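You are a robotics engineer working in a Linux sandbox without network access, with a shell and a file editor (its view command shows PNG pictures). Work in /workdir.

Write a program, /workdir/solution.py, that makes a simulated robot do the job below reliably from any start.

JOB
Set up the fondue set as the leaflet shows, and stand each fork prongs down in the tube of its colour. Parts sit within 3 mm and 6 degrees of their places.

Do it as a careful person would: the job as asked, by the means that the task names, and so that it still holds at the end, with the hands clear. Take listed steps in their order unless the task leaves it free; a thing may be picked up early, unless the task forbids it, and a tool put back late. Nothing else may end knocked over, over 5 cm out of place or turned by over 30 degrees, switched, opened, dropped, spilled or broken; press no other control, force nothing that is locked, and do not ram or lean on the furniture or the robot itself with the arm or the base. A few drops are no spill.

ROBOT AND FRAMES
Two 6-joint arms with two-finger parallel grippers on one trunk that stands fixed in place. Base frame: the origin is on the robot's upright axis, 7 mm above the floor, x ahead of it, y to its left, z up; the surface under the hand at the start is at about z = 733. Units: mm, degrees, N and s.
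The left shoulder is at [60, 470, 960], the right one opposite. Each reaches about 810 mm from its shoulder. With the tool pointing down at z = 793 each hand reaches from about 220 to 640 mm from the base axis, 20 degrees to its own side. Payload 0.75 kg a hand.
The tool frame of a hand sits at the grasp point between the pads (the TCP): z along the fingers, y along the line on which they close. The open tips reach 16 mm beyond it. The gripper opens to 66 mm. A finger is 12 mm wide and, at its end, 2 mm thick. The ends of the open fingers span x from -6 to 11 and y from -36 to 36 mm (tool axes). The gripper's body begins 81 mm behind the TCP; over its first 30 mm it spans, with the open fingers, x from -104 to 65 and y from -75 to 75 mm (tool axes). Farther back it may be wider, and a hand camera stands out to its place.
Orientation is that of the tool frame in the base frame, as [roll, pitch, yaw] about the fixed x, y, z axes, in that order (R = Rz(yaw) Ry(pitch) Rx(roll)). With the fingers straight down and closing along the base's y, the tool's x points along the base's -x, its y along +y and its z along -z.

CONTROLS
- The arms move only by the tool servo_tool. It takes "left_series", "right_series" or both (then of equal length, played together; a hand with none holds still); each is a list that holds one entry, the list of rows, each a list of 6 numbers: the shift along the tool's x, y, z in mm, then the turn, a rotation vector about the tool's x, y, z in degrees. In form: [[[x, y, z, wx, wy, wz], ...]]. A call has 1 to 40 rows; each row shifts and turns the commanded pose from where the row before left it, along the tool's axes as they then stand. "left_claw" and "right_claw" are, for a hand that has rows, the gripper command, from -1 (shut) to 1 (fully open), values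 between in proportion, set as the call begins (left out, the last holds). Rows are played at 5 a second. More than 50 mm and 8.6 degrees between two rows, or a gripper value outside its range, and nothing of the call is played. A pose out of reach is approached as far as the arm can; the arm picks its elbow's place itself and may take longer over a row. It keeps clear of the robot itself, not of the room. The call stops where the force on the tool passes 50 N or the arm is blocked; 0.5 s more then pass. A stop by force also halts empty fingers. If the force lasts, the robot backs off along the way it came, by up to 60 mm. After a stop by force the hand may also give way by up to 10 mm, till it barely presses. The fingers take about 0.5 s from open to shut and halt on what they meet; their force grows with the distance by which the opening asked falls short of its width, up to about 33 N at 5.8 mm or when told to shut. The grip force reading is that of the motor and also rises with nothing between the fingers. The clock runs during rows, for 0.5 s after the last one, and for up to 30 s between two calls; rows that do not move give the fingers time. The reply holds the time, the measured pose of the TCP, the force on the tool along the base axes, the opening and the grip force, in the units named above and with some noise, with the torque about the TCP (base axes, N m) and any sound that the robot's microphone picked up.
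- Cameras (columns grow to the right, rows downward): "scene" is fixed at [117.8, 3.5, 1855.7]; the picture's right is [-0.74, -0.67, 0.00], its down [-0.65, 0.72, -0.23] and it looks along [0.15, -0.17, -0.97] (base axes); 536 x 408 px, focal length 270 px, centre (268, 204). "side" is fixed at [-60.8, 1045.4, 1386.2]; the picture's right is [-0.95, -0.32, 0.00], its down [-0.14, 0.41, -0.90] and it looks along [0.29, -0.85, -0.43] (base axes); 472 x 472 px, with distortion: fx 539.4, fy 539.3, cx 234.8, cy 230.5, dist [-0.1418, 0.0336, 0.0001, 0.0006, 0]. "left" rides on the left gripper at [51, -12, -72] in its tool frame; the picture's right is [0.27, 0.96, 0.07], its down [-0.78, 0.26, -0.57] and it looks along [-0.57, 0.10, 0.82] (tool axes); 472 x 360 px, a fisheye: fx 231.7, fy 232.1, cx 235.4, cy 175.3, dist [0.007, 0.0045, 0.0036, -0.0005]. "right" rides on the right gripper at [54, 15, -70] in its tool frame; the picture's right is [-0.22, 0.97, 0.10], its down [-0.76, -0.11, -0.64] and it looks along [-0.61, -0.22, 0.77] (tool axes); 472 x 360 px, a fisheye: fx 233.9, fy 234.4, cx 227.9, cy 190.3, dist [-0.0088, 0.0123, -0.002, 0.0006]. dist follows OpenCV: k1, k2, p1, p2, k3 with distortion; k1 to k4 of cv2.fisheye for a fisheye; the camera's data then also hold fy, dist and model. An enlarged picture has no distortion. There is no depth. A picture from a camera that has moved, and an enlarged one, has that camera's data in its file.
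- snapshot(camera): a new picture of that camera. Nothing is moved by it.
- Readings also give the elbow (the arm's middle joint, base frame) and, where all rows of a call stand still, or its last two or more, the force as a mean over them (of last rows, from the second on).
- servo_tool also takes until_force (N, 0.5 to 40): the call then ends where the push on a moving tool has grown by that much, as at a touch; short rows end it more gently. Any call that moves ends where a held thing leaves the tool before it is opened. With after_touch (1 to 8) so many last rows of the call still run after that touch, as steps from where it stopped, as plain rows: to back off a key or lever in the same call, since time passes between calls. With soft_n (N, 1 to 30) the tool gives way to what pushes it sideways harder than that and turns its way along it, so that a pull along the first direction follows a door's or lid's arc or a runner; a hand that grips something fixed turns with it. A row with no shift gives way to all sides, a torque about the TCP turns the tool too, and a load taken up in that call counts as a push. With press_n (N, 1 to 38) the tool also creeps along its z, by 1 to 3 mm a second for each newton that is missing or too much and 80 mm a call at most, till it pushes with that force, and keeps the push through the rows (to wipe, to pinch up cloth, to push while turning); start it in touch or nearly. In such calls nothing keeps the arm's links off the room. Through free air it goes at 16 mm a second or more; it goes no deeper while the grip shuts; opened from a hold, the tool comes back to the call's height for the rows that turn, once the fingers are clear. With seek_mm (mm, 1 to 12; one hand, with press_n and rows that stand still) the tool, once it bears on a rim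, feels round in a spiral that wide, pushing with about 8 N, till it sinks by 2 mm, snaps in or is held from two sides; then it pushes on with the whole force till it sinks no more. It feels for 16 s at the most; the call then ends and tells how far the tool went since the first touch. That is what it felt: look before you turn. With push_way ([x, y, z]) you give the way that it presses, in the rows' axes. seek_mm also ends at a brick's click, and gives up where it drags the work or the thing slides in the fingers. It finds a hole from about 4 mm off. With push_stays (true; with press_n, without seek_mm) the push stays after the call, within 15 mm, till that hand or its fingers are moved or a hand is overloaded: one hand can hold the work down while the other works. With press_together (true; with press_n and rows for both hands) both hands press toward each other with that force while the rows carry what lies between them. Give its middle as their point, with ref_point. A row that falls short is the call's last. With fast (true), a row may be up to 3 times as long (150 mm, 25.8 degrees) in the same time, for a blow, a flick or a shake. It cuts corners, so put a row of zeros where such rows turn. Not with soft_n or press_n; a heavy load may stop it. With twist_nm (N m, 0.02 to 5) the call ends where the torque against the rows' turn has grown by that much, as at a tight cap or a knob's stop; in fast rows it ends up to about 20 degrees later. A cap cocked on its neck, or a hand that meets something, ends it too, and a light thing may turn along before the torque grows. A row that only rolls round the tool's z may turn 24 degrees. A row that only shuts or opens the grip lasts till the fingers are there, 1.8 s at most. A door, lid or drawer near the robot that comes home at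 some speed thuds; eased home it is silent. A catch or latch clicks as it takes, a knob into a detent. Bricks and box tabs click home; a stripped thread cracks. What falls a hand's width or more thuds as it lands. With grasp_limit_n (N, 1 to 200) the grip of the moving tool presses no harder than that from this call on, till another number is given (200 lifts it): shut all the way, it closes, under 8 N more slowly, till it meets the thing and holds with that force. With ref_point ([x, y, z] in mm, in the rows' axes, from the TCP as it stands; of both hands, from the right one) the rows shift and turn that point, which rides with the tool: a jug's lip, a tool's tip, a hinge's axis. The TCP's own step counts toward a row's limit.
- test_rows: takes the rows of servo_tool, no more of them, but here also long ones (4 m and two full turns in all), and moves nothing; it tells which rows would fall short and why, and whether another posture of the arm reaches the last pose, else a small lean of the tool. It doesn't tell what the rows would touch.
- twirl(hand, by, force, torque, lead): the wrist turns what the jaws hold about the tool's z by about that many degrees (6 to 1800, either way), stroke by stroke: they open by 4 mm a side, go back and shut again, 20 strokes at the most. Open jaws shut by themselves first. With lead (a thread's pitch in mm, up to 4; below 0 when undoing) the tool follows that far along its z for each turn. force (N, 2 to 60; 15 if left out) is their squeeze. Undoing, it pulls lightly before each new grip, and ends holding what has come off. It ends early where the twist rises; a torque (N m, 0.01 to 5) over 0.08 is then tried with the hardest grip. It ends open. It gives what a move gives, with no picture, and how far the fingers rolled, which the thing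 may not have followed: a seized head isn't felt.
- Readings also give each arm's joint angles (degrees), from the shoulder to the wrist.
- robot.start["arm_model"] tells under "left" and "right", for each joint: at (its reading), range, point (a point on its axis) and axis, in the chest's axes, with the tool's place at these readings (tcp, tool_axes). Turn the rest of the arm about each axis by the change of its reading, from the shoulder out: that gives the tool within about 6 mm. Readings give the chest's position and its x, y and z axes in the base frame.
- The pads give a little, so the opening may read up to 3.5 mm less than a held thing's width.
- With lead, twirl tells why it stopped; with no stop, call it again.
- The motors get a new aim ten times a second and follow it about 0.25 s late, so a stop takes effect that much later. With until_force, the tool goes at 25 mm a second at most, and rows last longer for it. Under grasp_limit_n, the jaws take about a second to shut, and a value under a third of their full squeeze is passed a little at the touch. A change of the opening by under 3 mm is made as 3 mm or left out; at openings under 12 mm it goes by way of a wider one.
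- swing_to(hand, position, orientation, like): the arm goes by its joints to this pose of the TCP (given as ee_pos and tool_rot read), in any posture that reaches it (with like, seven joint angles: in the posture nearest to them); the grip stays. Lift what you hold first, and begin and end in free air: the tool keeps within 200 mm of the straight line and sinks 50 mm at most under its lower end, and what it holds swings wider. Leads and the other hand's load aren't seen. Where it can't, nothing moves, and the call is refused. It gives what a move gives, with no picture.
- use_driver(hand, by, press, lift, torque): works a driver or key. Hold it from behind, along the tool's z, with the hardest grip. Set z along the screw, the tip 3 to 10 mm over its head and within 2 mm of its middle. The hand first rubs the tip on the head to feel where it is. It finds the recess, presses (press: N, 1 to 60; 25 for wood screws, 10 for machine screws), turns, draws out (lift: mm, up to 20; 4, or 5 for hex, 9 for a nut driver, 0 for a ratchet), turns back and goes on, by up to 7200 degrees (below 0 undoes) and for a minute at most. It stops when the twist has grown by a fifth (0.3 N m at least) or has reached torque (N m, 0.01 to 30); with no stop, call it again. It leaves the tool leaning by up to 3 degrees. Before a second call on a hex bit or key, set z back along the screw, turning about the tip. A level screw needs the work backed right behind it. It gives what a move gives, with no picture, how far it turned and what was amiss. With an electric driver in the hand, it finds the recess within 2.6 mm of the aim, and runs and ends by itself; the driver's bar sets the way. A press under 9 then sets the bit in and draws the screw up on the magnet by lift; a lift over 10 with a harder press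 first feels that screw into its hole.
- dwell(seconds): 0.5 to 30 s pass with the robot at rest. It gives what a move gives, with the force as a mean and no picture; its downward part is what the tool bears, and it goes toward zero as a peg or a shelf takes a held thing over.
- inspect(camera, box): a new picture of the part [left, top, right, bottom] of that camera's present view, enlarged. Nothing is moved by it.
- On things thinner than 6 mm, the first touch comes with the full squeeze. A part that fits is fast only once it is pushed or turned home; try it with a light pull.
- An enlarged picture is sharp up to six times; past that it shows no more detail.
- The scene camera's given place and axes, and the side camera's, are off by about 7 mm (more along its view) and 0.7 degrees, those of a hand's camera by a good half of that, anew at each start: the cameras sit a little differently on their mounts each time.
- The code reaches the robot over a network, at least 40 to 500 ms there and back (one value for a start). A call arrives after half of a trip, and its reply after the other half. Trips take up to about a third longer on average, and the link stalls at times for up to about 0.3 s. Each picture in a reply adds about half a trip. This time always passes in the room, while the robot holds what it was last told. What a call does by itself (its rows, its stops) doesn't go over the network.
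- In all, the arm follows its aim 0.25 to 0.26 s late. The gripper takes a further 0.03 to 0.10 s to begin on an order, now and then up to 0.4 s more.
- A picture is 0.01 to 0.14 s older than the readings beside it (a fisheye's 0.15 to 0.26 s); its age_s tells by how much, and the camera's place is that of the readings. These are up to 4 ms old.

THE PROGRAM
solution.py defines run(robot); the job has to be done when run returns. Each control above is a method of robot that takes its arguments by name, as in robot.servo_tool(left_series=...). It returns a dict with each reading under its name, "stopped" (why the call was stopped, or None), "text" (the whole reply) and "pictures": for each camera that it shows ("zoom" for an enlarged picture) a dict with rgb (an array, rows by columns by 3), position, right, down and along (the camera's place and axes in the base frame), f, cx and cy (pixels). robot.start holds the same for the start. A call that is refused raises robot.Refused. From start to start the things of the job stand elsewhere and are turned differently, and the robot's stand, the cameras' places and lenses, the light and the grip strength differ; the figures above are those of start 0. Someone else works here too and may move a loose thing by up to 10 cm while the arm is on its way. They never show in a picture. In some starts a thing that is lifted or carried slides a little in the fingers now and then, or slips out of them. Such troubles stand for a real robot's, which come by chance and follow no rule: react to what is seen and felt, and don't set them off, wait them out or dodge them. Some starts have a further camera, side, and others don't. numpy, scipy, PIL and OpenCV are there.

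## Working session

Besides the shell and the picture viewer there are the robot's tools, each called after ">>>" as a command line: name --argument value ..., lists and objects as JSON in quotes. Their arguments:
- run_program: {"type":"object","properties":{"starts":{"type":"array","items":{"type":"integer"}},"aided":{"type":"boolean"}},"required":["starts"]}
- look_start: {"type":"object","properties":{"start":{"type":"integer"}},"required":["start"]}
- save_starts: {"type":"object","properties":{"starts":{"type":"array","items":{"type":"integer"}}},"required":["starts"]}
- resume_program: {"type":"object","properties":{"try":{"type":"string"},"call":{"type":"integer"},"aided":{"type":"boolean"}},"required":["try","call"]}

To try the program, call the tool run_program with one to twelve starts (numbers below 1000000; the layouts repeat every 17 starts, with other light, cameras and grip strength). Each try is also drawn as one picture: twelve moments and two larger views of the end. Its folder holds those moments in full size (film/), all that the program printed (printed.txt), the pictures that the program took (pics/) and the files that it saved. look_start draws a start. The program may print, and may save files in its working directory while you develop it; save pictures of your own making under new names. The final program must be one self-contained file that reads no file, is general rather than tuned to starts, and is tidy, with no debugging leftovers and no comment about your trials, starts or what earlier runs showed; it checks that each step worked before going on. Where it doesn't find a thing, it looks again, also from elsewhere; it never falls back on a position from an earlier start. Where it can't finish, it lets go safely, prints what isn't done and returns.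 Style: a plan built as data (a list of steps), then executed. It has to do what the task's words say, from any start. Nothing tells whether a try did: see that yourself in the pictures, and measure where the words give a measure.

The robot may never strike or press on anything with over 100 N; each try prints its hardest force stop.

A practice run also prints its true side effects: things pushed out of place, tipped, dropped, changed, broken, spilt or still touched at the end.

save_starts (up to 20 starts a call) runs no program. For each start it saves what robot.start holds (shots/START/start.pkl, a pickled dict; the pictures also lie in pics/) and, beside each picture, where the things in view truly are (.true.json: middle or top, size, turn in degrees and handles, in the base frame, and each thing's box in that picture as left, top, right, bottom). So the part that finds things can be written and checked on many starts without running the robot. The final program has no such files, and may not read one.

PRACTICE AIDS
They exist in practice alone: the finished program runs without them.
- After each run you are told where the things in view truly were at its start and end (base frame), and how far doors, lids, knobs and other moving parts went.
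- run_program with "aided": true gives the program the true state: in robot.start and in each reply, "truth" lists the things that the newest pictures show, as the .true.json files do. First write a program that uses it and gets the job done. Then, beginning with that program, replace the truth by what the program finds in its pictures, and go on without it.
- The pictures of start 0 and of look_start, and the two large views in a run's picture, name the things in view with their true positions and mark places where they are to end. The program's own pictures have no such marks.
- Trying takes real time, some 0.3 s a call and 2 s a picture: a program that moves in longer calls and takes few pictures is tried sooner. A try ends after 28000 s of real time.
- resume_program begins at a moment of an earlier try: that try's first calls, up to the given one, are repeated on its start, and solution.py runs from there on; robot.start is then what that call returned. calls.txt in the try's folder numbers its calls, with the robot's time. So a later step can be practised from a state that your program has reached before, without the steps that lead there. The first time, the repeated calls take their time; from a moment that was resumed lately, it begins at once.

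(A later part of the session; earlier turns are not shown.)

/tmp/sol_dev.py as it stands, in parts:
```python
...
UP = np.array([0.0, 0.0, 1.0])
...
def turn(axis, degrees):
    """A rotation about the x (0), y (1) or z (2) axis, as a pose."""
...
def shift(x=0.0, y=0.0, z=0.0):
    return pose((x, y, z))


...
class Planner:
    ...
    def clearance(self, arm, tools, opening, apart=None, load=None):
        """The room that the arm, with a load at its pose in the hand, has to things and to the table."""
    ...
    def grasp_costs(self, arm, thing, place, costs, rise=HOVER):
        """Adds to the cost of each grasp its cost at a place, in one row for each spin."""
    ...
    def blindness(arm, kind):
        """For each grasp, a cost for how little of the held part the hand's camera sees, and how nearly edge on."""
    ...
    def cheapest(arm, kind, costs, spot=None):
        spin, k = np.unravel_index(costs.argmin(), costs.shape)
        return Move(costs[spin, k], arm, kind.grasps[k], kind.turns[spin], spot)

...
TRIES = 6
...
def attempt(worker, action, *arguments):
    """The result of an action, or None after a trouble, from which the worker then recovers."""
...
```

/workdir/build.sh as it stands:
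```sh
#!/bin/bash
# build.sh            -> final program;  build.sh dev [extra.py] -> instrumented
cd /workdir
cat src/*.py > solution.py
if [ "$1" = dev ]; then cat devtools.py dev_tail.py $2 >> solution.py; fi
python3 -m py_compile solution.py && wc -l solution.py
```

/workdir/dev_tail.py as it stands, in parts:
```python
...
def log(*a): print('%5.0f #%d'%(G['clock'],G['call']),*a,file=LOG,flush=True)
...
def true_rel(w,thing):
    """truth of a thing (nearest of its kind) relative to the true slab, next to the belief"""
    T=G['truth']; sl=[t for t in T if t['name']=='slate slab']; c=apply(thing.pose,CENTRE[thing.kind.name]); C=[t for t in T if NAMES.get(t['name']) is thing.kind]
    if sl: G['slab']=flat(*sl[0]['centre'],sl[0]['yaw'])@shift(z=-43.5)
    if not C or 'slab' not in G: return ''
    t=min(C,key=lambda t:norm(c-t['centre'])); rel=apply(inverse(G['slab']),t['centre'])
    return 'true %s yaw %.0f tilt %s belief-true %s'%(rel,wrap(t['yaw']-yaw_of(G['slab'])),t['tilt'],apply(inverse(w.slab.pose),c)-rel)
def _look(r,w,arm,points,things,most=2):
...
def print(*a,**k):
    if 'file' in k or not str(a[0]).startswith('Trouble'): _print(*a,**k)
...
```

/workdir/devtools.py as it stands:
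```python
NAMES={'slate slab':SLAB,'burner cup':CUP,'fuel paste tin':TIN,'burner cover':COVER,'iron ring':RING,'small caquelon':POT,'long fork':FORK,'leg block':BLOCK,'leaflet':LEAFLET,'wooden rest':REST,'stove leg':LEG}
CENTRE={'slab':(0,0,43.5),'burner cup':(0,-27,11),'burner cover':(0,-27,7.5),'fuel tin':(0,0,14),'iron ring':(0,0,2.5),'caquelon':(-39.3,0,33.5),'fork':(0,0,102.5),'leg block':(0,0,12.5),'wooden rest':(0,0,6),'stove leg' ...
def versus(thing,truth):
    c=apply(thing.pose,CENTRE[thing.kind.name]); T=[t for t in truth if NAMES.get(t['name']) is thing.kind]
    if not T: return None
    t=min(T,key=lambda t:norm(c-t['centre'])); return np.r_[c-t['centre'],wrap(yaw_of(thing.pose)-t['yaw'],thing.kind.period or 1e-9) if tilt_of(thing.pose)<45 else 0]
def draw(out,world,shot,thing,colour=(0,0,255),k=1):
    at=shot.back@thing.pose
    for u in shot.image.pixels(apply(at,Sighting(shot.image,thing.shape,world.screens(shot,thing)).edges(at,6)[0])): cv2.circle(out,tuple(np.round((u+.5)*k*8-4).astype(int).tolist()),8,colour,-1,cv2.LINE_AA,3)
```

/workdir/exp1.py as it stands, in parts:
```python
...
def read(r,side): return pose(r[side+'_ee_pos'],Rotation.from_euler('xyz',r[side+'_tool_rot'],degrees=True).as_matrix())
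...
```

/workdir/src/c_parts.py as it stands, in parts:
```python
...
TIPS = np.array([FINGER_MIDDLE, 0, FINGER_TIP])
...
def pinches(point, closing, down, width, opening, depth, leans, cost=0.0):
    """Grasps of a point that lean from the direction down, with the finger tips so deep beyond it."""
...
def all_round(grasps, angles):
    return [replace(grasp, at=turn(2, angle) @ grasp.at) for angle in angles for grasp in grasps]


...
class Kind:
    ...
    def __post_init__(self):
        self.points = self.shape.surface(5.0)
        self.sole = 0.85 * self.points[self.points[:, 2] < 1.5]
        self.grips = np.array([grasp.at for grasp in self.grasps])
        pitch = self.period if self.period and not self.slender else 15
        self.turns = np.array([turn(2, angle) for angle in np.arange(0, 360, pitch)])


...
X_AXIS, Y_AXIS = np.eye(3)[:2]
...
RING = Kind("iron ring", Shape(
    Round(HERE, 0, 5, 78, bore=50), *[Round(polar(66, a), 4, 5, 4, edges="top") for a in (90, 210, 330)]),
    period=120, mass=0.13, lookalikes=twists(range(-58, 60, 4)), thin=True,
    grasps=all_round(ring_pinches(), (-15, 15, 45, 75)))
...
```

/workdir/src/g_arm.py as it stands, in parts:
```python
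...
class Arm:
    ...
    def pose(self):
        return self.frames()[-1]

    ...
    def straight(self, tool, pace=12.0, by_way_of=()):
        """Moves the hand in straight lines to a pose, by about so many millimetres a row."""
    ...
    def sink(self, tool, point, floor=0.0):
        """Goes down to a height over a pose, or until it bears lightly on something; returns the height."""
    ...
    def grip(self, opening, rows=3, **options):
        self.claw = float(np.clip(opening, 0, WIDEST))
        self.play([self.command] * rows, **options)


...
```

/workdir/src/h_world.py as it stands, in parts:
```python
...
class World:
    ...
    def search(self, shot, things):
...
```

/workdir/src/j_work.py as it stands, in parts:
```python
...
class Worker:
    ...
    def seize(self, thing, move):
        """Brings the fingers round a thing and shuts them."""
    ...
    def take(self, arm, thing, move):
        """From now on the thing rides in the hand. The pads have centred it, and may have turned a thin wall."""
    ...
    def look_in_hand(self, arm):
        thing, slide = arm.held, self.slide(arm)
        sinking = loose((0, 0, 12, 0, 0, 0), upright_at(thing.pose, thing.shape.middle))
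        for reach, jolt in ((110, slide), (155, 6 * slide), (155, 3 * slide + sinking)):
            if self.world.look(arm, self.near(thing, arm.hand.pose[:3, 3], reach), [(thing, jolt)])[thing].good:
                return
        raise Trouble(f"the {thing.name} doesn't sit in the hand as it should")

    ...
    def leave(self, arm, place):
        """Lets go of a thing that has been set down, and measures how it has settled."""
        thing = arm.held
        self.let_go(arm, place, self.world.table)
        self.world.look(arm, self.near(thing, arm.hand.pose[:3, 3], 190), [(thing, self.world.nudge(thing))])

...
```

```bash
cd /workdir && for d in runs/059_*; do echo $d; grep -E " G[ 123]|TROUBLE|Error" $d/log.txt | sed -E 's/^ *[0-9]+ #[0-9]+ //; s/belief-true/b-t/' | tr -s ' ' | cut -c1-140 ; done
```

```text
runs/059_start114
TROUBLE the right camera doesn't show the slab
G phi 0 depth 8.0 psi 0 cost 0.7 lean 0 ang 55
G1 28.1 rise 12 slid [ 0.1 -0.3 -1.2 -1.2 -4.5 1.5] -144 tilt 5 b-t [-0.1 0.1 -0.8]
G2 28.1 rise 31 slid [ -0.1 0.1 -2.9 2. -12.3 1.9] -144 tilt 12 b-t [ 0.4 -0.1 -0.9]
G3 28.1 rise 31 slid [ -0. 0.1 -2.8 2. -12.3 1.9] -144 tilt 12 b-t [ 0.4 -0.1 -0.8]
G phi 0 depth 13.0 psi 0 cost 0.8 lean 14 ang 58
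G1 28.1 rise 9 slid [-0.1 -0.3 0.2 -1.8 -2.5 -0.4] -142 tilt 4 b-t [-0.1 0.3 -0.1]
G2 26.8 rise 30 slid [ 0.8 -0.1 2.8 0.4 -14.5 -0.8] -144 tilt 14 b-t [-0.6 0.1 -0.2]
G3 26.8 rise 30 slid [ 0.8 -0. 2.8 0.8 -14.6 -0.8] -144 tilt 14 b-t [-0.5 0.1 -0.1]
G phi 10 depth 11.0 psi 0 cost 1.8 lean 14 ang 67
G1 26.3 rise 14 slid [ 1. -0.9 0.6 -0.1 -6.3 -4.9] -149 tilt 6 b-t [-0.8 0.2 -0.2]
G2 26.3 rise 25 slid [ 0.9 -1.2 0.7 -0.2 -10.9 -5.2] -150 tilt 11 b-t [-0.2 0.1 0.1]
G3 26.3 rise 26 slid [ 0.9 -1.1 0.4 -0.1 -10.9 -5.1] -150 tilt 11 b-t [-0.2 0.1 -0. ]
G phi 20 depth 9.0 psi 0 cost 9.8 lean 14 ang 77
G1 26.0 rise 10 slid [ 1.4 0.5 -0.2 -2.7 -2.9 1.5] -150 tilt 5 b-t [-0.4 0.1 -0.2]
G2 26.3 rise 29 slid [ 1.6 0.4 -1.5 -1.8 -12.3 2.5] -149 tilt 12 b-t [-1. 0.7 0. ]
G3 26.3 rise 29 slid [ 1.7 0.4 -1.8 -1.8 -12.8 2.5] -149 tilt 12 b-t [-0.9 0.5 -0.7]
G phi -8 depth 11.0 psi 0 cost 0.7 lean 0 ang 55
G1 26.5 rise 15 slid [ 1. -0.7 1.7 1.5 -7.5 1.1] -147 tilt 8 b-t [ 0.2 0.2 -0.6]
G2 25.5 rise 29 slid [ 1.7 -0.6 3.4 3.2 -15.5 0.5] -149 tilt 15 b-t [-0.1 -0.4 -1.2]
G3 25.5 rise 29 slid [ 1.7 -0.6 3.4 3.2 -15.5 0.5] -149 tilt 15 b-t [-0.1 -0.4 -1.2]
G phi 28 depth 7.5 psi 0 cost inf lean 14 ang -26
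G phi 0 depth 12.0 psi 0 cost inf lean 45 ang -32
G phi 0 depth 12.0 psi 12 cost 1.3 lean 0 ang 55
G1 28.3 rise 12 slid [ 0.1 -1.9 -1.1 1.2 -4.6 10. ] -138 tilt 5 b-t [ 0.6 0.3 -0.6]
G2 28.3 rise 24 slid [ 0.1 -2. -1.3 1.4 -5.5 9.9] -138 tilt 6 b-t [ 0.1 0.7 -0.6]
G3 28.3 rise 24 slid [ 0.1 -2.1 -1.3 1.4 -5.5 9.9] -138 tilt 6 b-t [ 0.1 0.7 -0.5]
G phi 0 depth 12.0 psi -12 cost 0.8 lean 14 ang 57
G1 27.3 rise 11 slid [ 1.1 2.8 -0.1 0.5 -4.9 -7.6] -146 tilt 5 b-t [ 0.1 -0.2 -0.7]
G2 27.0 rise 26 slid [ 1.3 3.7 0.2 0.4 -12. -6.6] -145 tilt 12 b-t [ 0.7 0.2 -1.2]
G3 27.0 rise 26 slid [ 1.3 3.7 0.2 0.4 -12.1 -6.6] -145 tilt 12 b-t [-0.3 0.4 -1. ]
G phi 0 depth 5.0 psi 0 cost 0.7 lean 14 ang 56
G1 27.6 rise 13 slid [ 0.4 0.2 1.2 0.3 -7.5 5.1] -138 tilt 7 b-t [-0.4 0.2 -1.3]
G2 27.0 rise 26 slid [ 0.5 1.2 1.3 0.6 -14.3 5.9] -137 tilt 14 b-t [-0. 0.1 -1.2]
G3 27.0 rise 27 slid [ 0.6 1.3 1.3 0.5 -14.4 6. ] -137 tilt 14 b-t [-0. 0.1 -1.2]
runs/059_start72
G phi 0 depth 8.0 psi 0 cost 2.6 lean 14 ang 64
G1 27.3 rise 13 slid [ 0.6 -0.1 0.1 -0. -0.3 -1.1] 178 tilt 0 b-t [-0.7 1.5 -0.5]
G2 27.3 rise 26 slid [ 0.6 -0.1 0.1 0. -0.4 -1.1] 178 tilt 0 b-t [-1.1 1.3 -0.8]
G3 27.3 rise 26 slid [ 0.6 -0.3 -0. 0.1 -0.5 -1.4] 178 tilt 0 b-t [-1. 1.3 -0. ]
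G phi 0 depth 13.0 psi 0 cost 4.6 lean 0 ang 75
G1 24.6 rise 10 slid [ 1.1 0.3 0. -0.3 -0.6 1.2] -180 tilt 1 b-t [-0.4 1.3 -0.7]
G2 24.6 rise 28 slid [ 1.1 0.4 0. -0.3 -0.6 1.3] -180 tilt 1 b-t [-0.6 1.5 -0.6]
G3 24.6 rise 28 slid [ 1.1 0.4 0. -0.3 -0.6 1.3] -180 tilt 1 b-t [-0.6 1.5 -0.6]
G phi 10 depth 11.0 psi 0 cost 21.9 lean 14 ang 63
G1 26.7 rise 12 slid [ 0.5 -0.3 -0.5 0. -0.1 -1.1] 179 tilt 0 b-t [ 0.3 1.8 -0. ]
G2 26.7 rise 24 slid [ 0.5 -0.3 -0.6 0. -0.1 -1.2] 179 tilt 1 b-t [-1. 2. -0.2]
G3 26.7 rise 24 slid [ 0.5 -0.4 -0.6 0.1 -0.3 -1.3] 179 tilt 1 b-t [-0.9 1.9 -0.3]
G phi 20 depth 9.0 psi 0 cost inf lean 14 ang -27
G phi -8 depth 11.0 psi 0 cost 1.2 lean 0 ang 75
G1 24.4 rise 11 slid [ 1.5 0.1 1. -0.7 -4.5 2.8] -178 tilt 5 b-t [ 0.1 1.5 -0.6]
G2 24.4 rise 24 slid [ 1.5 0.1 1. -0.7 -4.6 2.8] -178 tilt 5 b-t [-0.7 1.6 0.2]
G3 24.4 rise 24 slid [ 1.6 0.1 1. -0.7 -4.7 2.8] -178 tilt 5 b-t [-0.7 1.7 0.1]
G phi 28 depth 7.5 psi 0 cost 46.9 lean 14 ang -4
TROUBLE the fingers didn't close on the iron ring
G phi 0 depth 12.0 psi 0 cost inf lean 45 ang -32
G phi 0 depth 12.0 psi 12 cost 10.6 lean 0 ang 65
G1 26.0 rise 13 slid [ 0.7 -0.3 -0. -0. -0. 4.9] -169 tilt 0 b-t [-0.1 1.3 -0. ]
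G2 26.0 rise 28 slid [ 0.7 -0.2 0. -0. -0.1 4.9] -169 tilt 0 b-t [-0.7 0.9 -0.6]
G3 26.0 rise 28 slid [ 0.7 -0.2 0.3 -0. -0.3 5. ] -169 tilt 0 b-t [-0.7 0.9 -0.5]
G phi 0 depth 12.0 psi -12 cost 11.5 lean 0 ang 65
TROUBLE the fingers didn't close on the iron ring
G phi 0 depth 5.0 psi 0 cost 4.5 lean 14 ang 64
G1 26.0 rise 7 slid [ 0.8 -2.7 -0.1 -0.1 -0. -6.5] 163 tilt 1 b-t [-0.4 1.3 -0.8]
G2 26.0 rise 28 slid [ 0.8 -2.7 0. -0.1 -0.1 -6.5] 163 tilt 0 b-t [-0.4 1.6 0.2]
G3 26.0 rise 28 slid [ 0.8 -2.7 0.1 -0.1 -0.1 -6.5] 163 tilt 0 b-t [-1.3 1.2 0.2]
```

```bash
cd /workdir && sed -n 226,389p src/g_arm.py
```

```text
    def fisheye(self, points):
        """The pixels of the hand's camera at which points of the base frame show."""
        seen = apply(inverse(self.camera.pose), points)
        angle = np.arctan2(np.hypot(seen[:, 0], seen[:, 1]), seen[:, 2])
        return unit(seen[:, :2]) * angle[:, None] * self.lens["f"] + [self.lens["cx"], self.lens["cy"]]

    def faces(self, points):
        """Which points, given in the tool's frame, lie in the field of the hand's camera."""
        pixels, size = self.fisheye(apply(self.hand.pose, points)), self.lens["rgb"].shape[1::-1]
        return ((pixels > 50) & (pixels < np.subtract(size, 50))).all(1)

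    def lag(self, q, slack):
        """How far the command stands ahead of joints that are pushed forward (slack 1), back (-1) or not at all."""
        frames = chain(q)
        elbow, wrist, tool = frames[2, :3, 3], frames[4, :3, 3], frames[-1]
        own = (torques(frames, elbow / 2, 0.8, 2) + torques(frames, (elbow + wrist) / 2, 1.1, 3)
               + torques(frames, wrist + 90 * tool[:3, 2], 1.0))
        load = torques(frames, apply(tool @ self.held.local, self.held.shape.middle), self.mass) if self.held else 0
        friction = FRICTION + 0.07 * abs(own) + 0.3 * COMPLIANCE * abs(load)
        return DROOP + SAG * own + COMPLIANCE * load + slack * friction + self.friction.lag(slack)

    def load(self, mass):
        """Tells the arm what it bears from now on."""
        before, self.mass = self.lag(self.joints, self.slack), mass
        change = self.lag(self.joints, self.slack) - before
        self.friction.loosen(0.4 * change, 0.1 * change)

    def swing(self, tool):
        """Goes by the joints to a pose as the readings give it."""
        q = solve(inverse(self.shoulder) @ tool)
        like = np.insert(q * [-self.sign, 1, 1, -self.sign, 1, -self.sign], 2, 0)
        angles = Rotation.from_matrix(tool[:3, :3]).as_euler("xyz", degrees=True)
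        reply = self.robot.swing_to(hand=self.side, position=tool[:3, 3].tolist(), orientation=angles.tolist(),
                                    like=like.tolist())
        self.command, self.slack, self.friction, self.settled = q, np.sign(q - self.joints), Friction(), False
        self.note(reply)
        if reply["stopped"]:
            self.command = self.joints
            raise Trouble(f"the {self.side} arm was stopped ({reply['stopped']})")

    def regain(self):
        """Swings to where it is, which makes the command known again after a move that was cut short."""
        self.friction = Friction()
        self.command = self.joints + self.lag(self.joints, np.zeros(6))
        with contextlib.suppress(Trouble, self.robot.Refused):
            self.swing(self.shoulder @ chain(self.command)[-1])
        self.slack = np.zeros(6)

    def play(self, commands, **options):
        """Sends joint commands as rows; a long step between two of them is split."""
        tools = [chain(self.command)[-1]]
        for before, after in zip([self.command, *commands], commands):
            distance, angle = gap(tools[-1], chain(after)[-1])
            count = int(max(distance / 45, angle / 7.5)) + 1
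            tools += [chain(q)[-1] for q in np.linspace(before, after, count + 1)[1:]]
        moves = [inverse(a) @ b for a, b in zip(tools, tools[1:])]
        rows = [np.r_[move[:3, 3], to_rotvec(move)].tolist() for move in moves]
        options[self.side + "_claw"], self.settled = 2 * self.claw / WIDEST - 1, False
        for first in range(0, len(rows), 40):
            reply = self.robot.servo_tool(**{self.side + "_series": [rows[first:first + 40]]}, **options)
            self.note(reply)
            if reply["stopped"] or "out of reach" in reply["text"]:
                self.haste = 0.7
                self.regain()
                raise Trouble(f"the {self.side} arm was stopped ({reply['stopped'] or 'out of reach'})")
        self.command = commands[-1]
        if self.held and self.empty:
            raise Trouble(f"the {self.held.name} has left the {self.side} hand")

    def follow(self, path, free=True):
        """Moves through joint readings, one for each row. In free air this teaches the friction
        of all joints; near a touch, only that of a shoulder that lifts."""
        slacks = np.clip(np.diff([self.joints, *path], axis=0) / 0.02, -1, 1)
        commands = [q + self.lag(q, slack) for q, slack in zip(path, slacks)]
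        if np.abs(slacks[0] - self.slack)[:3].max() > 0.6:
            commands.insert(0, self.joints + self.lag(self.joints, 0.8 * slacks[0]))
        far = 1 - math.exp(-norm(path[-1] - self.joints) / 30)
        self.friction.loosen(0.04 + 0.1 * far, 0.01 + 0.03 * far)
        self.parked = False
        self.play(commands)
        self.slack = slacks[-1]
        telling = self.slack if free else np.minimum(self.slack, 0) * [0, 1, 0, 0, 0, 0]
        self.friction.learn(telling, self.command - self.joints - self.lag(self.joints, self.slack), 0.12 + 0.15 * far)

    def straight(self, tool, pace=12.0, by_way_of=()):
        """Moves the hand in straight lines to a pose, by about so many millimetres a row."""
        corners, tools = [self.hand.pose, *by_way_of, tool], []
        for start, end in zip(corners, corners[1:]):
            distance, angle = gap(start, end)
            tools += [blend(start, end, share) for share in eased(int(max(distance / pace, angle / 3)) + 1)]
        path = self.joints_for(np.array(tools))
        if not self.allows(path).all():
            raise NoWay(f"the {self.side} arm can't go straight there")
        self.follow(path)

    def creep(self, tool, point, prices, free):
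        """A short move that brings a point of the hand to its place. The three large joints never stop
        just where they should, so each one moves only if that is worth its price."""
        wanted, spot = self.joints_for(tool) - self.joints, apply(self.hand.pose, point)
        effects = np.transpose([np.r_[np.radians(np.cross(f[:3, k], spot - f[:3, 3])), f[:3, k]]
                                for f, k in zip(self.frames(), JOINT_AXES)]) / TOLERANCES[:, None]
        options, lifting = [], 25 * (self.mass * burden(self.joints, self.mass) > 1.3)
        for moving in itertools.product((False, True), repeat=3):
            used, change = np.array([*moving, True, True, True]), np.zeros(6)
            change[used] = np.linalg.lstsq(effects[:, used], effects @ wanted, rcond=None)[0]
            price = np.dot(moving, prices) + lifting * (change[1] < 0)
            options.append((norm(effects @ (change - wanted)) ** 2 + price, moving, change))
        change = min(options, key=lambda option: option[:2])[2]
        self.follow(self.joints + eased(int(gap(self.hand.pose, tool)[0] / 3) + 1)[:, None] * change, free)

    def offset(self, tool, point):
        """How far a point of the hand is from where it would be at this pose."""
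        return apply(self.hand.pose, point) - apply(tool, point)

    def hover(self, tool, point, height, tolerance, rounds=8, free=True):
        """Comes to rest at a height over a pose, within the tolerance sideways."""
        for prices in np.outer(1.3 ** np.arange(rounds), (1.8, 1.0, 3.0)):
            off = self.offset(tool, point)
            way = off[2] - height
            if norm(off[:2]) < tolerance and abs(way) < 1.5 and gap(self.hand.pose, tool)[1] < 0.6 + 0.6 * tolerance:
                break
            short = way if abs(way) < 1.2 else 0.15 * way * (way > 10)
            self.creep(shift(z=height + short) @ tool, point, prices, free)

    def ease(self, tool, point, tolerance):
        """Slides a load along what it rests on: the aim leads by more and more until friction gives way."""
        aim = self.hand.pose
        for _ in range(6):
            off = self.offset(tool, point)[:2]
            if norm(off) < tolerance or norm(self.offset(aim, point)) > 5:
                break
            aim = shift(*-0.75 * off) @ aim
            self.creep(aim, point, (0, 1000, 1000), False)

    def sink(self, tool, point, floor=0.0):
        """Goes down to a height over a pose, or until it bears lightly on something; returns the height."""
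        height, stalls, stride = self.offset(tool, point)[2], 0, 4.5
        while height > floor + 0.9 and stalls < 2:
            aim = max(height - stride, floor) - 2.5 * stalls
            self.creep(shift(z=aim) @ tool, point, (9, 0, 18), False)
            before, height = height, self.offset(tool, point)[2]
            if before - height < 0.3 * (before - aim):
                stalls += 1
            else:
                stalls, stride = 0, min(stride + 1.5, 10)
        if stalls:
            self.relax()
        return height

    def relax(self):
        """Stops pushing."""
        self.follow([self.joints], free=False)

    def grip(self, opening, rows=3, **options):
        self.claw = float(np.clip(opening, 0, WIDEST))
        self.play([self.command] * rows, **options)


def eased(count):
    """Shares of a way, one for each row, that begin and end gently."""
    if count < 3:
        return np.arange(1, count + 1) / count
    speeds = np.minimum(np.minimum(np.arange(count + 2), np.arange(count + 2)[::-1]) + 0.6, 2.6)
    return np.cumsum(speeds) / speeds.sum()
```

```bash
cd /workdir && cat > x_cock.py <<'E'
def experiment(robot):
    k=Worker(robot); w=k.world
    next(filter(None, (attempt(k, k.prepare) for _ in range(TRIES))), None)
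    a=w.arms[1]; r=w.ring; P=k.planner; home0=r.pose.copy()
    def tilt(): return next((t['tilt'] for t in G['truth'] if t['name']=='iron ring'),-1)
    def cycle(phi,leans,off):
        c=turn(1,-phi)[:3,:3]
        for depth in (11,9.5,8,7,6):
            RING.grasps=all_round(pinches((64,0,2.5),c@X_AXIS,c@-UP,28,37,depth,leans),range(off,120+off,30)); RING.__post_init__()
            own=np.array([3*g.cost for g in RING.grasps])+P.blindness(a,RING)
            m=P.cheapest(a,RING,P.grasp_costs(a,r,r.pose,own)); home=r.pose@m.spin
            if np.isfinite(m.cost) and P.clearance(a,(home@m.grasp.at)[None],37,r)[1][0]>-.5: break
        else: log('G1 phi %d off %d lean %d none'%(phi,off,leans[-1])); return
        k.seize(r,m); k.take(a,r,m); p=a.hand.pose.copy(); o=a.opening; f0=G['reply']['left_grip_force']
        a.straight(shift(z=29)@p,7); k.look_in_hand(a); s=['%d'%tilt()]
        for f in (20,17,14,12,10,8.5,7,6,5,4,3):
            if tilt()>=10: break
            a.grip(0,6,grasp_limit_n=f); s.append('%g:%d'%(f,tilt()))
        log('G1 phi %d off %d lean %.0f depth %g open %.1f f %.0f>%.0f'%(phi,off,40*m.grasp.cost**.5,depth,o,f0,G['reply'].get('left_grip_force',0)),*[x for i,x in enumerate(s) if i in(0,len(s)-1) or x.split(':')[-1]!=s[i-1].split(':')[-1]])
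        a.grip(0,2,grasp_limit_n=200)
        a.sink(p,TIPS,0); k.leave(a,home)
    S=(-14,0,14); B=(-38,38)
    for v in ((0,S,15),(0,S,0),(7,S,15),(7,S,0),(14,S,15),(14,S,0),(0,B,15),(0,B,0),(7,B,15),(7,B,0),(22,S,15),(22,S,0),(14,B,15),(14,B,0),(28,S,15)):
        if not r.located: break
        try: cycle(*v)
        except Trouble:
            a.grip(a.claw,2,grasp_limit_n=200)
            attempt(k,k.recover); attempt(k,k.look_over)
E
./build.sh dev x_cock.py
```

```text
2674 solution.py
```

>>> run_program --starts '[114,116,105,113]' --aided true

```text
start 114: the program ran to its end; ended at 579 s after 406 calls; force stops 0; side effects: none; picture: runs/060_start114/film.png
truly, at the start (base frame, mm): slate slab middle [593.0, -117.0, 782.0], turned -89.0 degrees; burner cup middle [368.0, -137.0, 749.0], turned 144.0 degrees; fuel paste tin middle [352.0, -282.0, 752.0], turned 106.0 degrees; burner cover middle [357.0, 0.0, 746.0], turned -82.0 degrees; stove leg middle [389.0, -476.0, 788.0], turned -102.0 degrees; stove leg middle [363.0, -509.0, 788.0], turned -85.0 degrees; stove leg middle [336.0, -542.0, 788.0], turned -9.0 degrees; iron ring middle [547.0, 158.0, 753.0], turned 125.0 degrees; small caquelon middle [565.0, -406.0, 772.0], turned -179.0 degrees; long fork middle [360.0, 208.0, 744.0], turned -94.0 degrees; long fork middle [407.0, 202.0, 744.0], turned -89.0 degrees; long fork middle [325.0, 198.0, 744.0], turned -89.0 degrees; long fork middle [445.0, 208.0, 744.0], turned -93.0 degrees; wooden rest middle [547.0, 160.0, 744.0], turned -78.0 degrees; leg block middle [363.0, -509.0, 751.0], turned -128.0 degrees
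truly, at the end (base frame, mm): slate slab middle [593.0, -117.0, 782.0], turned -89.0 degrees; burner cup middle [368.0, -137.0, 749.0], turned 144.0 degrees; fuel paste tin middle [352.0, -282.0, 752.0], turned 106.0 degrees; burner cover middle [357.0, 0.0, 746.0], turned -82.0 degrees; stove leg middle [389.0, -476.0, 788.0], turned -102.0 degrees; stove leg middle [363.0, -509.0, 788.0], turned -85.0 degrees; stove leg middle [336.0, -542.0, 788.0], turned -9.0 degrees; iron ring middle [552.0, 143.0, 750.0], turned 120.0 degrees; small caquelon middle [565.0, -406.0, 772.0], turned -179.0 degrees; long fork middle [360.0, 208.0, 744.0], turned -94.0 degrees; long fork middle [402.0, 202.0, 744.0], turned -94.0 degrees; long fork middle [325.0, 198.0, 744.0], turned -89.0 degrees; long fork middle [425.0, 212.0, 744.0], turned -105.0 degrees; wooden rest middle [502.0, 173.0, 744.0], turned -90.0 degrees; leg block middle [363.0, -509.0, 751.0], turned -128.0 degrees
ution.py", line 1229, in play
    raise Trouble(f"the {self.held.name} has left the {self.side} hand")
<run_path>.Trouble: the iron ring has left the left hand

start 116: the program ran to its end; ended at 801 s after 482 calls; force stops 0; side effects: none; picture: runs/060_start116/film.png
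truly, at the start (base frame, mm): slate slab middle [538.0, -55.0, 783.0], turned -168.0 degrees; burner cup middle [604.0, -226.0, 751.0], turned 100.0 degrees; fuel paste tin middle [336.0, -102.0, 754.0], turned 27.0 degrees; burner cover middle [277.0, 15.0, 747.0], turned 6.0 degrees; stove leg middle [353.0, -265.0, 789.0], turned -135.0 degrees; stove leg middle [345.0, -307.0, 789.0], turned -33.0 degrees; stove leg middle [337.0, -348.0, 789.0], turned 62.0 degrees; iron ring middle [502.0, 176.0, 754.0], turned -84.0 degrees; small caquelon middle [610.0, -434.0, 773.0], turned 125.0 degrees; long fork middle [301.0, 237.0, 746.0], turned -102.0 degrees; long fork middle [392.0, 216.0, 746.0], turned -85.0 degrees; long fork middle [338.0, 117.0, 746.0], turned -95.0 degrees; long fork middle [216.0, 209.0, 746.0], turned -93.0 degrees; leg block middle [345.0, -307.0, 752.0], turned -100.0 degrees; wooden rest middle [498.0, 179.0, 746.0], turned -92.0 degrees
truly, at the end (base frame, mm): slate slab middle [538.0, -55.0, 783.0], turned -168.0 degrees; burner cup middle [604.0, -226.0, 751.0], turned 100.0 degrees; fuel paste tin middle [336.0, -102.0, 754.0], turned 27.0 degrees; burner cover middle [277.0, 15.0, 747.0], turned 6.0 degrees; stove leg middle [353.0, -265.0, 789.0], turned -135.0 degrees; stove leg middle [345.0, -307.0, 789.0], turned -33.0 degrees; stove leg middle [337.0, -348.0, 789.0], turned 62.0 degrees; iron ring middle [525.0, 133.0, 750.0], turned -104.0 degrees; small caquelon middle [610.0, -434.0, 773.0], turned 125.0 degrees; long fork middle [301.0, 237.0, 746.0], turned -102.0 degrees; long fork middle [392.0, 216.0, 746.0], turned -85.0 degrees; long fork middle [338.0, 117.0, 746.0], turned -95.0 degrees; long fork middle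 [216.0, 209.0, 746.0], turned -93.0 degrees; wooden rest middle [491.0, 181.0, 746.0], turned -94.0 degrees; pepper mill middle [778.0, 457.0, 830.0], turned -130.0 degrees; leaflet middle [805.0, -82.0, 873.0], turned -88.0 degrees

start 105: the program ran to its end; ended at 743 s after 497 calls; force stops 0; side effects: none; picture: runs/060_start105/film.png
truly, at the start (base frame, mm): slate slab middle [547.0, -91.0, 776.0], turned 177.0 degrees; burner cup middle [296.0, -63.0, 743.0], turned 179.0 degrees; fuel paste tin middle [285.0, -183.0, 746.0], turned -112.0 degrees; burner cover middle [326.0, 72.0, 740.0], turned 14.0 degrees; stove leg middle [269.0, -297.0, 782.0], turned 29.0 degrees; stove leg middle [276.0, -338.0, 782.0], turned 55.0 degrees; stove leg middle [283.0, -379.0, 782.0], turned -73.0 degrees; iron ring middle [542.0, 241.0, 747.0], turned -71.0 degrees; small caquelon middle [504.0, -301.0, 766.0], turned -160.0 degrees; long fork middle [246.0, 277.0, 738.0], turned -93.0 degrees; long fork middle [316.0, 297.0, 738.0], turned 88.0 degrees; long fork middle [403.0, 296.0, 738.0], turned 83.0 degrees; long fork middle [349.0, 297.0, 738.0], turned -95.0 degrees; leg block middle [276.0, -338.0, 745.0], turned -81.0 degrees; wooden rest middle [538.0, 238.0, 738.0], turned -92.0 degrees
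truly, at the end (base frame, mm): slate slab middle [547.0, -91.0, 776.0], turned 177.0 degrees; burner cup middle [296.0, -63.0, 743.0], turned 179.0 degrees; fuel paste tin middle [285.0, -183.0, 746.0], turned -112.0 degrees; burner cover middle [326.0, 72.0, 740.0], turned 14.0 degrees; stove leg middle [269.0, -297.0, 782.0], turned 29.0 degrees; stove leg middle [276.0, -338.0, 782.0], turned 55.0 degrees; stove leg middle [283.0, -379.0, 782.0], turned -73.0 degrees; iron ring middle [589.0, 227.0, 744.0], turned -70.0 degrees; small caquelon middle [504.0, -301.0, 766.0], turned -160.0 degrees; long fork middle [246.0, 277.0, 738.0], turned -93.0 degrees; long fork middle [316.0, 297.0, 738.0], turned 88.0 degrees; long fork middle [403.0, 296.0, 738.0], turned 83.0 degrees; long fork middle [349.0, 297.0, 738.0], turned -95.0 degrees

start 113: the program ran to its end; ended at 887 s after 578 calls; force stops 0; side effects: none; picture: runs/060_start113/film.png
truly, at the start (base frame, mm): slate slab middle [603.0, -80.0, 782.0], turned -89.0 degrees; burner cup middle [427.0, -173.0, 749.0], turned 102.0 degrees; fuel paste tin middle [283.0, -184.0, 752.0], turned -94.0 degrees; burner cover middle [373.0, -43.0, 746.0], turned -12.0 degrees; stove leg middle [371.0, -355.0, 788.0], turned -54.0 degrees; stove leg middle [389.0, -393.0, 788.0], turned 44.0 degrees; stove leg middle [408.0, -430.0, 788.0], turned 103.0 degrees; iron ring middle [548.0, 250.0, 753.0], turned -65.0 degrees; small caquelon middle [583.0, -382.0, 772.0], turned 50.0 degrees; long fork middle [366.0, 249.0, 744.0], turned -98.0 degrees; long fork middle [268.0, 284.0, 744.0], turned 96.0 degrees; long fork middle [309.0, 263.0, 744.0], turned -81.0 degrees; long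 fork middle [422.0, 274.0, 744.0], turned 93.0 degrees; leg block middle [389.0, -393.0, 751.0], turned -64.0 degrees; wooden rest middle [551.0, 252.0, 744.0], turned -85.0 degrees
truly, at the end (base frame, mm): slate slab middle [603.0, -80.0, 782.0], turned -89.0 degrees; burner cup middle [427.0, -173.0, 749.0], turned 102.0 degrees; fuel paste tin middle [283.0, -184.0, 752.0], turned -94.0 degrees; burner cover middle [373.0, -43.0, 746.0], turned -12.0 degrees; stove leg middle [371.0, -355.0, 788.0], turned -54.0 degrees; stove leg middle [389.0, -393.0, 788.0], turned 44.0 degrees; stove leg middle [408.0, -430.0, 788.0], turned 103.0 degrees; iron ring middle [570.0, 225.0, 749.0], turned -69.0 degrees; small caquelon middle [583.0, -382.0, 772.0], turned 50.0 degrees; long fork middle [366.0, 249.0, 744.0], turned -98.0 degrees; long fork middle [268.0, 284.0, 744.0], turned 96.0 degrees; long fork middle [309.0, 263.0, 744.0], turned -81.0 degrees; long fork middle [422.0, 274.0, 744.0], turned 93.0 degrees
```

```bash
cd /workdir && for d in runs/060_*; do echo $d; grep -E " G[ 123]|TROUBLE|Error" $d/log.txt | sed -E 's/^ *[0-9]+ #[0-9]+ //; s/belief-true/b-t/; s/G1 //' | tr -s ' ' | cut -c1-110 ; done
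```

```text
runs/060_start105
phi 0 off 15 lean 0 depth 11 open 25.6 f 33>8 0 17:1 14:2 10:3 7:14
phi 0 off 0 lean 0 depth 11 open 27.9 f 33>8 1 20:0 14:1 7:13
phi 7 off 15 lean 0 depth 11 open 25.6 f 33>8 0 20:1 17:4 14:7 10:9 7:13
phi 7 off 0 lean 0 depth 11 open 27.7 f 33>6 0 7:15
phi 14 off 15 lean 0 depth 9.5 open 25.3 f 33>6 0 12:1 10:2 7:18
phi 14 off 0 lean 0 depth 9.5 open 28.1 f 33>6 0 20:1 17:2 14:3 10:6 8.5:7 7:16
phi 0 off 15 lean 38 depth 9.5 open 25.6 f 33>7 0 10:1 7:16
phi 0 off 0 lean 38 depth 9.5 open 28.3 f 33>6 0 10:1 8.5:2 7:14
phi 7 off 15 lean 38 depth 6 open 25.6 f 33>10 0 20:1 10:10
phi 7 off 0 lean 38 depth 6 open 28.3 f 33>0 10
phi 22 off 15 lean 14 depth 7 open 25.3 f 33>10 8 10:10
TROUBLE the fingers didn't close on the iron ring
phi 14 off 15 lean 38 none
phi 14 off 0 lean 38 none
phi 28 off 15 lean 14 none
runs/060_start113
phi 0 off 15 lean 0 depth 11 open 25.9 f 33>4 0 17:1 12:6 7:7 5:8 4:13
phi 0 off 0 lean 0 depth 11 open 28.1 f 33>6 0 20:7 7:19
phi 7 off 15 lean 0 depth 11 open 24.9 f 34>6 0 12:1 10:2 7:16
TROUBLE the left arm was stopped (stopped in row 3 (left hand): the held thing left the tool; the commanded po
phi 14 off 15 lean 0 depth 9.5 open 25.4 f 33>6 0 12:1 7:3 6:15
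TROUBLE the left arm was stopped (stopped in row 6 (left hand): the held thing left the tool; the commanded po
phi 0 off 15 lean 38 depth 9.5 open 26.0 f 33>11 0 12:1 10:18
phi 0 off 0 lean 38 depth 9.5 open 28.4 f 33>3 0 7:6 4:15
phi 7 off 15 lean 38 depth 6 open 26.4 f 33>20 3 20:16
phi 7 off 0 lean 38 depth 6 open 28.9 f 33>0 19
TROUBLE the fingers don't get down to the iron ring
TROUBLE the fingers don't get down to the iron ring
phi 14 off 15 lean 38 none
phi 14 off 0 lean 38 none
TROUBLE the fingers don't get down to the iron ring
runs/060_start114
phi 0 off 15 lean 14 depth 11 open 26.0 f 21>0 12
phi 0 off 0 lean 14 depth 11 open 28.1 f 21>0 12
phi 7 off 15 lean 14 depth 11 open 26.0 f 21>0 11
phi 7 off 0 lean 14 depth 11 open 28.1 f 21>0 12
phi 14 off 15 lean 14 depth 9.5 open 26.3 f 21>0 12
phi 14 off 0 lean 14 depth 8 open 28.6 f 21>0 10
TROUBLE the iron ring doesn't sit in the hand as it should
phi 0 off 0 lean 38 depth 9.5 open 28.3 f 21>0 19
phi 7 off 15 lean 38 depth 6 open 26.0 f 21>0 17
TROUBLE the left arm was stopped (stopped in row 8 (left hand): the held thing left the tool; the commanded po
TROUBLE the iron ring has left the left hand
runs/060_start116
phi 0 off 15 lean 0 depth 11 open 25.7 f 33>11 0 20:1 12:4 10:12
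phi 0 off 0 lean 0 depth 11 open 26.8 f 33>8 0 14:1 10:15
phi 7 off 15 lean 0 depth 11 open 25.7 f 33>14 0 17:1 14:12
phi 7 off 0 lean 0 depth 11 open 27.7 f 33>9 0 20:1 14:2 10:16
phi 14 off 15 lean 0 depth 9.5 open 25.1 f 33>10 0 17:1 14:2 10:16
phi 14 off 0 lean 14 depth 9.5 open 27.9 f 33>7 1 10:2 7:23
phi 0 off 15 lean 38 depth 9.5 open 25.7 f 33>11 1 10:12
phi 0 off 0 lean 38 depth 9.5 open 28.4 f 32>5 0 14:3 10:8 7:14
phi 7 off 15 lean 38 depth 6 open 26.0 f 33>20 8 20:12
phi 7 off 0 lean 38 depth 6 open 28.4 f 32>16 7 20:8 17:21
TROUBLE the fingers don't get down to the iron ring
phi 22 off 0 lean 14 depth 9.5 open 27.3 f 33>11 6 17:5 14:7 10:10
phi 14 off 15 lean 38 none
phi 14 off 0 lean 38 none
phi 28 off 15 lean 14 none
```

```bash
cd /workdir && sed -n 1,175p src/h_world.py
```

```text
# ---------------------------------------------------------------------------
# The world: all things, and looking at them
# ---------------------------------------------------------------------------

@dataclass
class Shot:
    """A picture, the frame of its camera, and the arm that carries the camera."""
    image: Image
    camera: Frame
    arm: Arm = None

    @property
    def back(self):
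        """The base frame in the picture's axes."""
        return inverse(self.camera.pose @ self.image.turned)


def upright_at(place, point):
    """Level axes at a point of a thing that has this pose, in the thing's own frame."""
    return inverse(place) @ shift(*apply(place, point))


class World:
    def __init__(self, robot):
        self.robot, self.belief = robot, Belief()
        self.table = Frame(self.belief, None, shift(z=733), loose((0, 0, 8, 0.03, 0.03, 0)))
        self.overview = robot.start["pictures"]["scene"]
        self.overhead = Frame(self.belief, None, camera_pose(self.overview), loose((7, 7, 12, 0.7, 0.7, 0.7)))
        self.arms = [Arm(robot, self.belief, side) for side in ("right", "left")]
        self.things = [Thing(self.belief, kind) for kind in (SLAB, LEAFLET, POT, RING, REST, BLOCK, COVER, CUP, TIN)]
        (self.slab, self.leaflet, self.pot, self.ring, self.rest, self.block,
         self.cover, self.cup, self.tin) = self.things
        self.forks = [Thing(self.belief, FORK, colour) for colour in COLOURS]
        self.legs = [Thing(self.belief, LEG) for _ in SOCKETS]
        self.things += self.forks + self.legs

    def others(self, thing=None):
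        return [other for other in self.things if other.located and other is not thing]

    def other_arm(self, arm):
        return next(other for other in self.arms if other is not arm)

    def screens(self, shot, thing):
        """All that may hide a thing in a picture."""
        back = shot.back
        screens = [(other.shape, back @ other.pose, 0.8) for other in self.others(thing)]
        for arm in self.arms:
            if arm is shot.arm:
                screens.append((whole_fingers(round(arm.opening)), back @ arm.hand.pose, 0.5))
            elif not arm.parked:
                screens += [(shape, back @ place, 2.0) for shape, place in arm.body()]
        return screens

    def absorb(self, shot, thing, fit):
        self.belief.absorb(thing, shot.camera, shot.image.turned @ fit.at, fit.information, fit.pull)

    @staticmethod
    def by_colour(shot, thing, fit, screens):
        """A fork's fit is void if the place of its cap lacks the colour, and needs fewer edges if most has it."""
        cap = CAP[Sighting(shot.image, thing.shape, screens).in_view(fit.at, CAP)] if thing.colour else ()
        if len(cap) <= len(CAP) / 2:
            return fit
        share = np.mean(likeness(shot.image.colours(apply(fit.at, cap)), 0, thing.colour) > 0.2)
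        return replace(fit, score=fit.score if share else 0.0, needed=0.7 * SEEN if share > 0.75 else SEEN)

    def measure(self, shot, thing, jolt=None, news=True, margin=0.04):
        """Fits a thing to a picture; a jolt is how it may have been shifted, which has to fit better by a margin.
        A good fit is taken in if it shows such a shift, or if the view is a new one."""
        screens, expected = self.screens(shot, thing), shot.back @ thing.pose
        covariance = self.belief.doubt(thing, shot.camera)

        def best_fit(doubt):
            best = max((Sighting(shot.image, shape, screens).fit(expected, doubt)
                        for shape in (thing.shape, *thing.kind.variants)), key=lambda fit: fit.score)
            return self.by_colour(shot, thing, best, screens)

        fit = best_fit(covariance)
        if jolt is not None:
            shifted = best_fit(covariance + jolt)
            margin += 25 / max(shifted.length, 1) if thing is self.slab or thing.seated else 0
            lowest = apply(inverse(shot.back @ self.table.pose) @ shifted.at, thing.kind.points)[:, 2].min()
            if (shifted.good and shifted.score > fit.score + margin and lowest > -5
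                    and shifted.length > max(0.6 * fit.length, 25)):
                thing.loosen(jolt)
                fit, news, covariance = shifted, True, covariance + jolt
        if fit.good and (moves := thing.kind.lookalikes):
            # A round body fits however it is turned, and a rod however it has slid: its handle, holes or ends decide.
            sighting, play = Sighting(shot.image, thing.shape, screens), loose(np.abs(moves).max(0) / 1.5)
            other = max((sighting.settle(fit.at @ step(move), expected, covariance + play, 2.5) for move in moves),
                        key=lambda fit: fit.score)
            if (other.score - fit.score) * fit.length > 15 and other.length > fit.length - 15:
                thing.loosen(play)
                fit, news = other, True
        if fit.good and news:
            self.absorb(shot, thing, fit)
        return fit

    def settle(self):
        """Lets the arms come to rest, since a picture is older than the readings beside it."""
        if not all(arm.settled for arm in self.arms):
            reply = self.robot.dwell(seconds=0.5)
            for arm in self.arms:
                arm.note(reply)
                arm.settled = True

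    def shots(self, arm, points, most=2, widest=220):
        """Enlarged pictures from a hand's camera that cover the points."""
        self.settle()
        size, pixels = np.array(arm.lens["rgb"].shape[1::-1]), arm.fisheye(points)
        pixels = pixels[((pixels > 0) & (pixels < size)).all(1) & (np.linalg.norm(pixels - size / 2, axis=1) < 215)]
        groups = [pixels] if len(pixels) else []
        while 0 < len(groups) < most and np.ptp(groups[0], axis=0).max() > widest:
            along = groups[0][:, np.ptp(groups[0], axis=0).argmax()]
            first = along < (along.min() + along.max()) / 2
            groups = sorted([groups[0][first], groups[0][~first], *groups[1:]], key=lambda g: -np.ptp(g, axis=0).max())
        found = []
        for group in groups:
            half = np.clip(np.ptp(group, axis=0).max() / 2 + 12, 50, widest / 2 + 20)
            middle = np.clip((group.min(0) + group.max(0)) / 2, half, size - half)
            found.append(self.enlarge(arm, [*(middle - half), *(middle + half)]))
        return found

    def zoom(self, arm, box):
        picture = self.robot.inspect(camera=arm.side, box=[float(side) for side in box])["pictures"]["zoom"]
        arm.note_tool(camera_pose(picture) @ inverse(arm.camera.nominal))
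        return picture

    def enlarge(self, arm, box):
        return Shot(Image(self.zoom(arm, box)), arm.camera, arm)

    def look(self, arm, points, things, most=2):
        """Measures things (each with its jolt) round the points; returns the most telling fit of each."""
        shots = self.shots(arm, points, most)
        return {thing: max([self.measure(shot, thing, jolt) for shot in shots] or [Fit(HERE)],
                           key=lambda fit: (fit.good, fit.length)) for thing, jolt in things}

    def top_shot(self):
        """The table from the overhead camera."""
        height = self.table.pose[2, 3]
        whole = self.robot.snapshot(camera="scene")["pictures"]["scene"]
        tiles = [self.robot.inspect(camera="scene", box=box)["pictures"]["zoom"] for box in tile_boxes(whole, height)]
        return Shot(join_tiles(whole, tiles, self.overhead.pose, height), self.overhead)

    def top_shot_by(self, arm):
        """The table as far as a hand's camera sees it."""
        self.settle()
        size = np.array(arm.lens["rgb"].shape[1::-1])
        corners = [size * (x, y) for x in (0.08, 0.44) for y in (0.03, 0.49)]
        tiles = [self.zoom(arm, [*corner, *(corner + 0.48 * size)]) for corner in corners]
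        return Shot(join_tiles(tiles[0], tiles[1:], arm.camera.pose, self.table.pose[2, 3]), arm.camera, arm)

    def still_there(self, thing):
        fit = self.measure(self.top_shot(), thing, news=False)
        return fit.good or fit.hidden

    def survey(self):
        """Checks from above that the things are where they are believed to be, and searches for the others."""
        shot = self.top_shot()
        for thing in self.others():
            fit = self.measure(shot, thing, news=False)
            if thing.parent is self.table or thing.parent is self.slab and fit.length > 600:
                fit = self.measure(shot, thing, self.nudge(thing), False, 0.2 if thing.seated else 0.06)
            gone = thing.parent is self.table and not (fit.good or fit.hidden)
            if gone or thing.misses_at(thing.pose) > 1:
                thing.parent = None
        self.search(shot, self.things)
        return shot

    def search(self, shot, things):
        lost = [thing for thing in things if thing.parent is None]
        search = TopSearch(shot.image) if lost else None
        for thing in lost:
            if thing.kind is LEG and self.block.located and not thing.missed:
```

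```bash
cd /workdir && cat > t_sag2.py <<'E'
import sys,re,glob,collections
import numpy as np
R=collections.defaultdict(list)
for d in sorted(glob.glob('runs/04[1-9]_start*')+glob.glob('runs/05[0-6]_start*')):
    try: L=open(d+'/log.txt').read().split('\n')
    except: continue
    for i,l in enumerate(L):
        g=re.search(r'MOVE (.*) (left|right) cost',l)
        if not g: continue
        st=0; sc=[]; t=None; end=''
        for m in L[i+1:i+400]:
            if 'MOVE ' in m or 'TROUBLE' in m or 'DONE' in m:
                end='T' if 'TROUBLE' in m else ''; break
            if 'grip 0 ->' in m and st==0: st=1
            k=re.search(r'score (\S+) len (\d+)',m)
            if k and st==1: sc.append((('MISS' not in m),int(k[2]),float(k[1])))
            k=re.search(r' tilt (\S+) true .* tilt (\d+)',m)
            if k and st==1: st=2; t=(float(k[1]),int(k[2]))
        if t and sc: R[g[1].split()[-1]].append((t[1],t[0],max(sc)[2],end,d[5:8]+'/'+d.split('start')[1]))
for n,v in R.items():
    print(n,len(v),'score pct',np.percentile([x[2] for x in v],(1,5,20,50)).round(2),'tilts',[x for x in sorted(v) if x[0]>7][-12:] if n not in('fork','leg') else '')
E
python t_sag2.py
```

```text
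cup 92 score pct [0.49 0.57 0.6  0.66] tilts []
tin 76 score pct [0.56 0.57 0.65 0.74] tilts []
cover 110 score pct [0.64 0.67 0.72 0.77] tilts []
leg 236 score pct [0.67 0.69 0.73 0.79] tilts 
ring 177 score pct [0.55 0.68 0.74 0.79] tilts [(11, 11.4, 0.86, '', '054/92'), (11, 11.5, 0.76, '', '054/75'), (11, 11.6, 0.79, '', '055/109'), (11, 11.9, 0.66, '', '053/75'), (12, 11.5, 0.81, '', '042/58'), (12, 11.6, 0.79, '', '054/75'), (12, 11.6, 0.8, '', '055/97'), (12, 11.8, 0.66, '', '056/112'), (12, 11.9, 0.68, '', '053/75'), (14, 13.9, 0.78, '', '041/46'), (14, 14.3, 0.65, '', '053/75'), (18, 5.9, 0.5, 'T', '056/114')]
caquelon 111 score pct [0.38 0.44 0.51 0.59] tilts [(8, 8.1, 0.58, '', '054/86'), (8, 8.7, 0.5, '', '055/95'), (9, 8.8, 0.58, '', '042/53'), (11, 10.6, 0.66, '', '053/70'), (11, 10.8, 0.52, '', '053/79'), (12, 12.6, 0.54, '', '055/95')]
fork 483 score pct [0.57 0.72 0.79 0.88] tilts 
```

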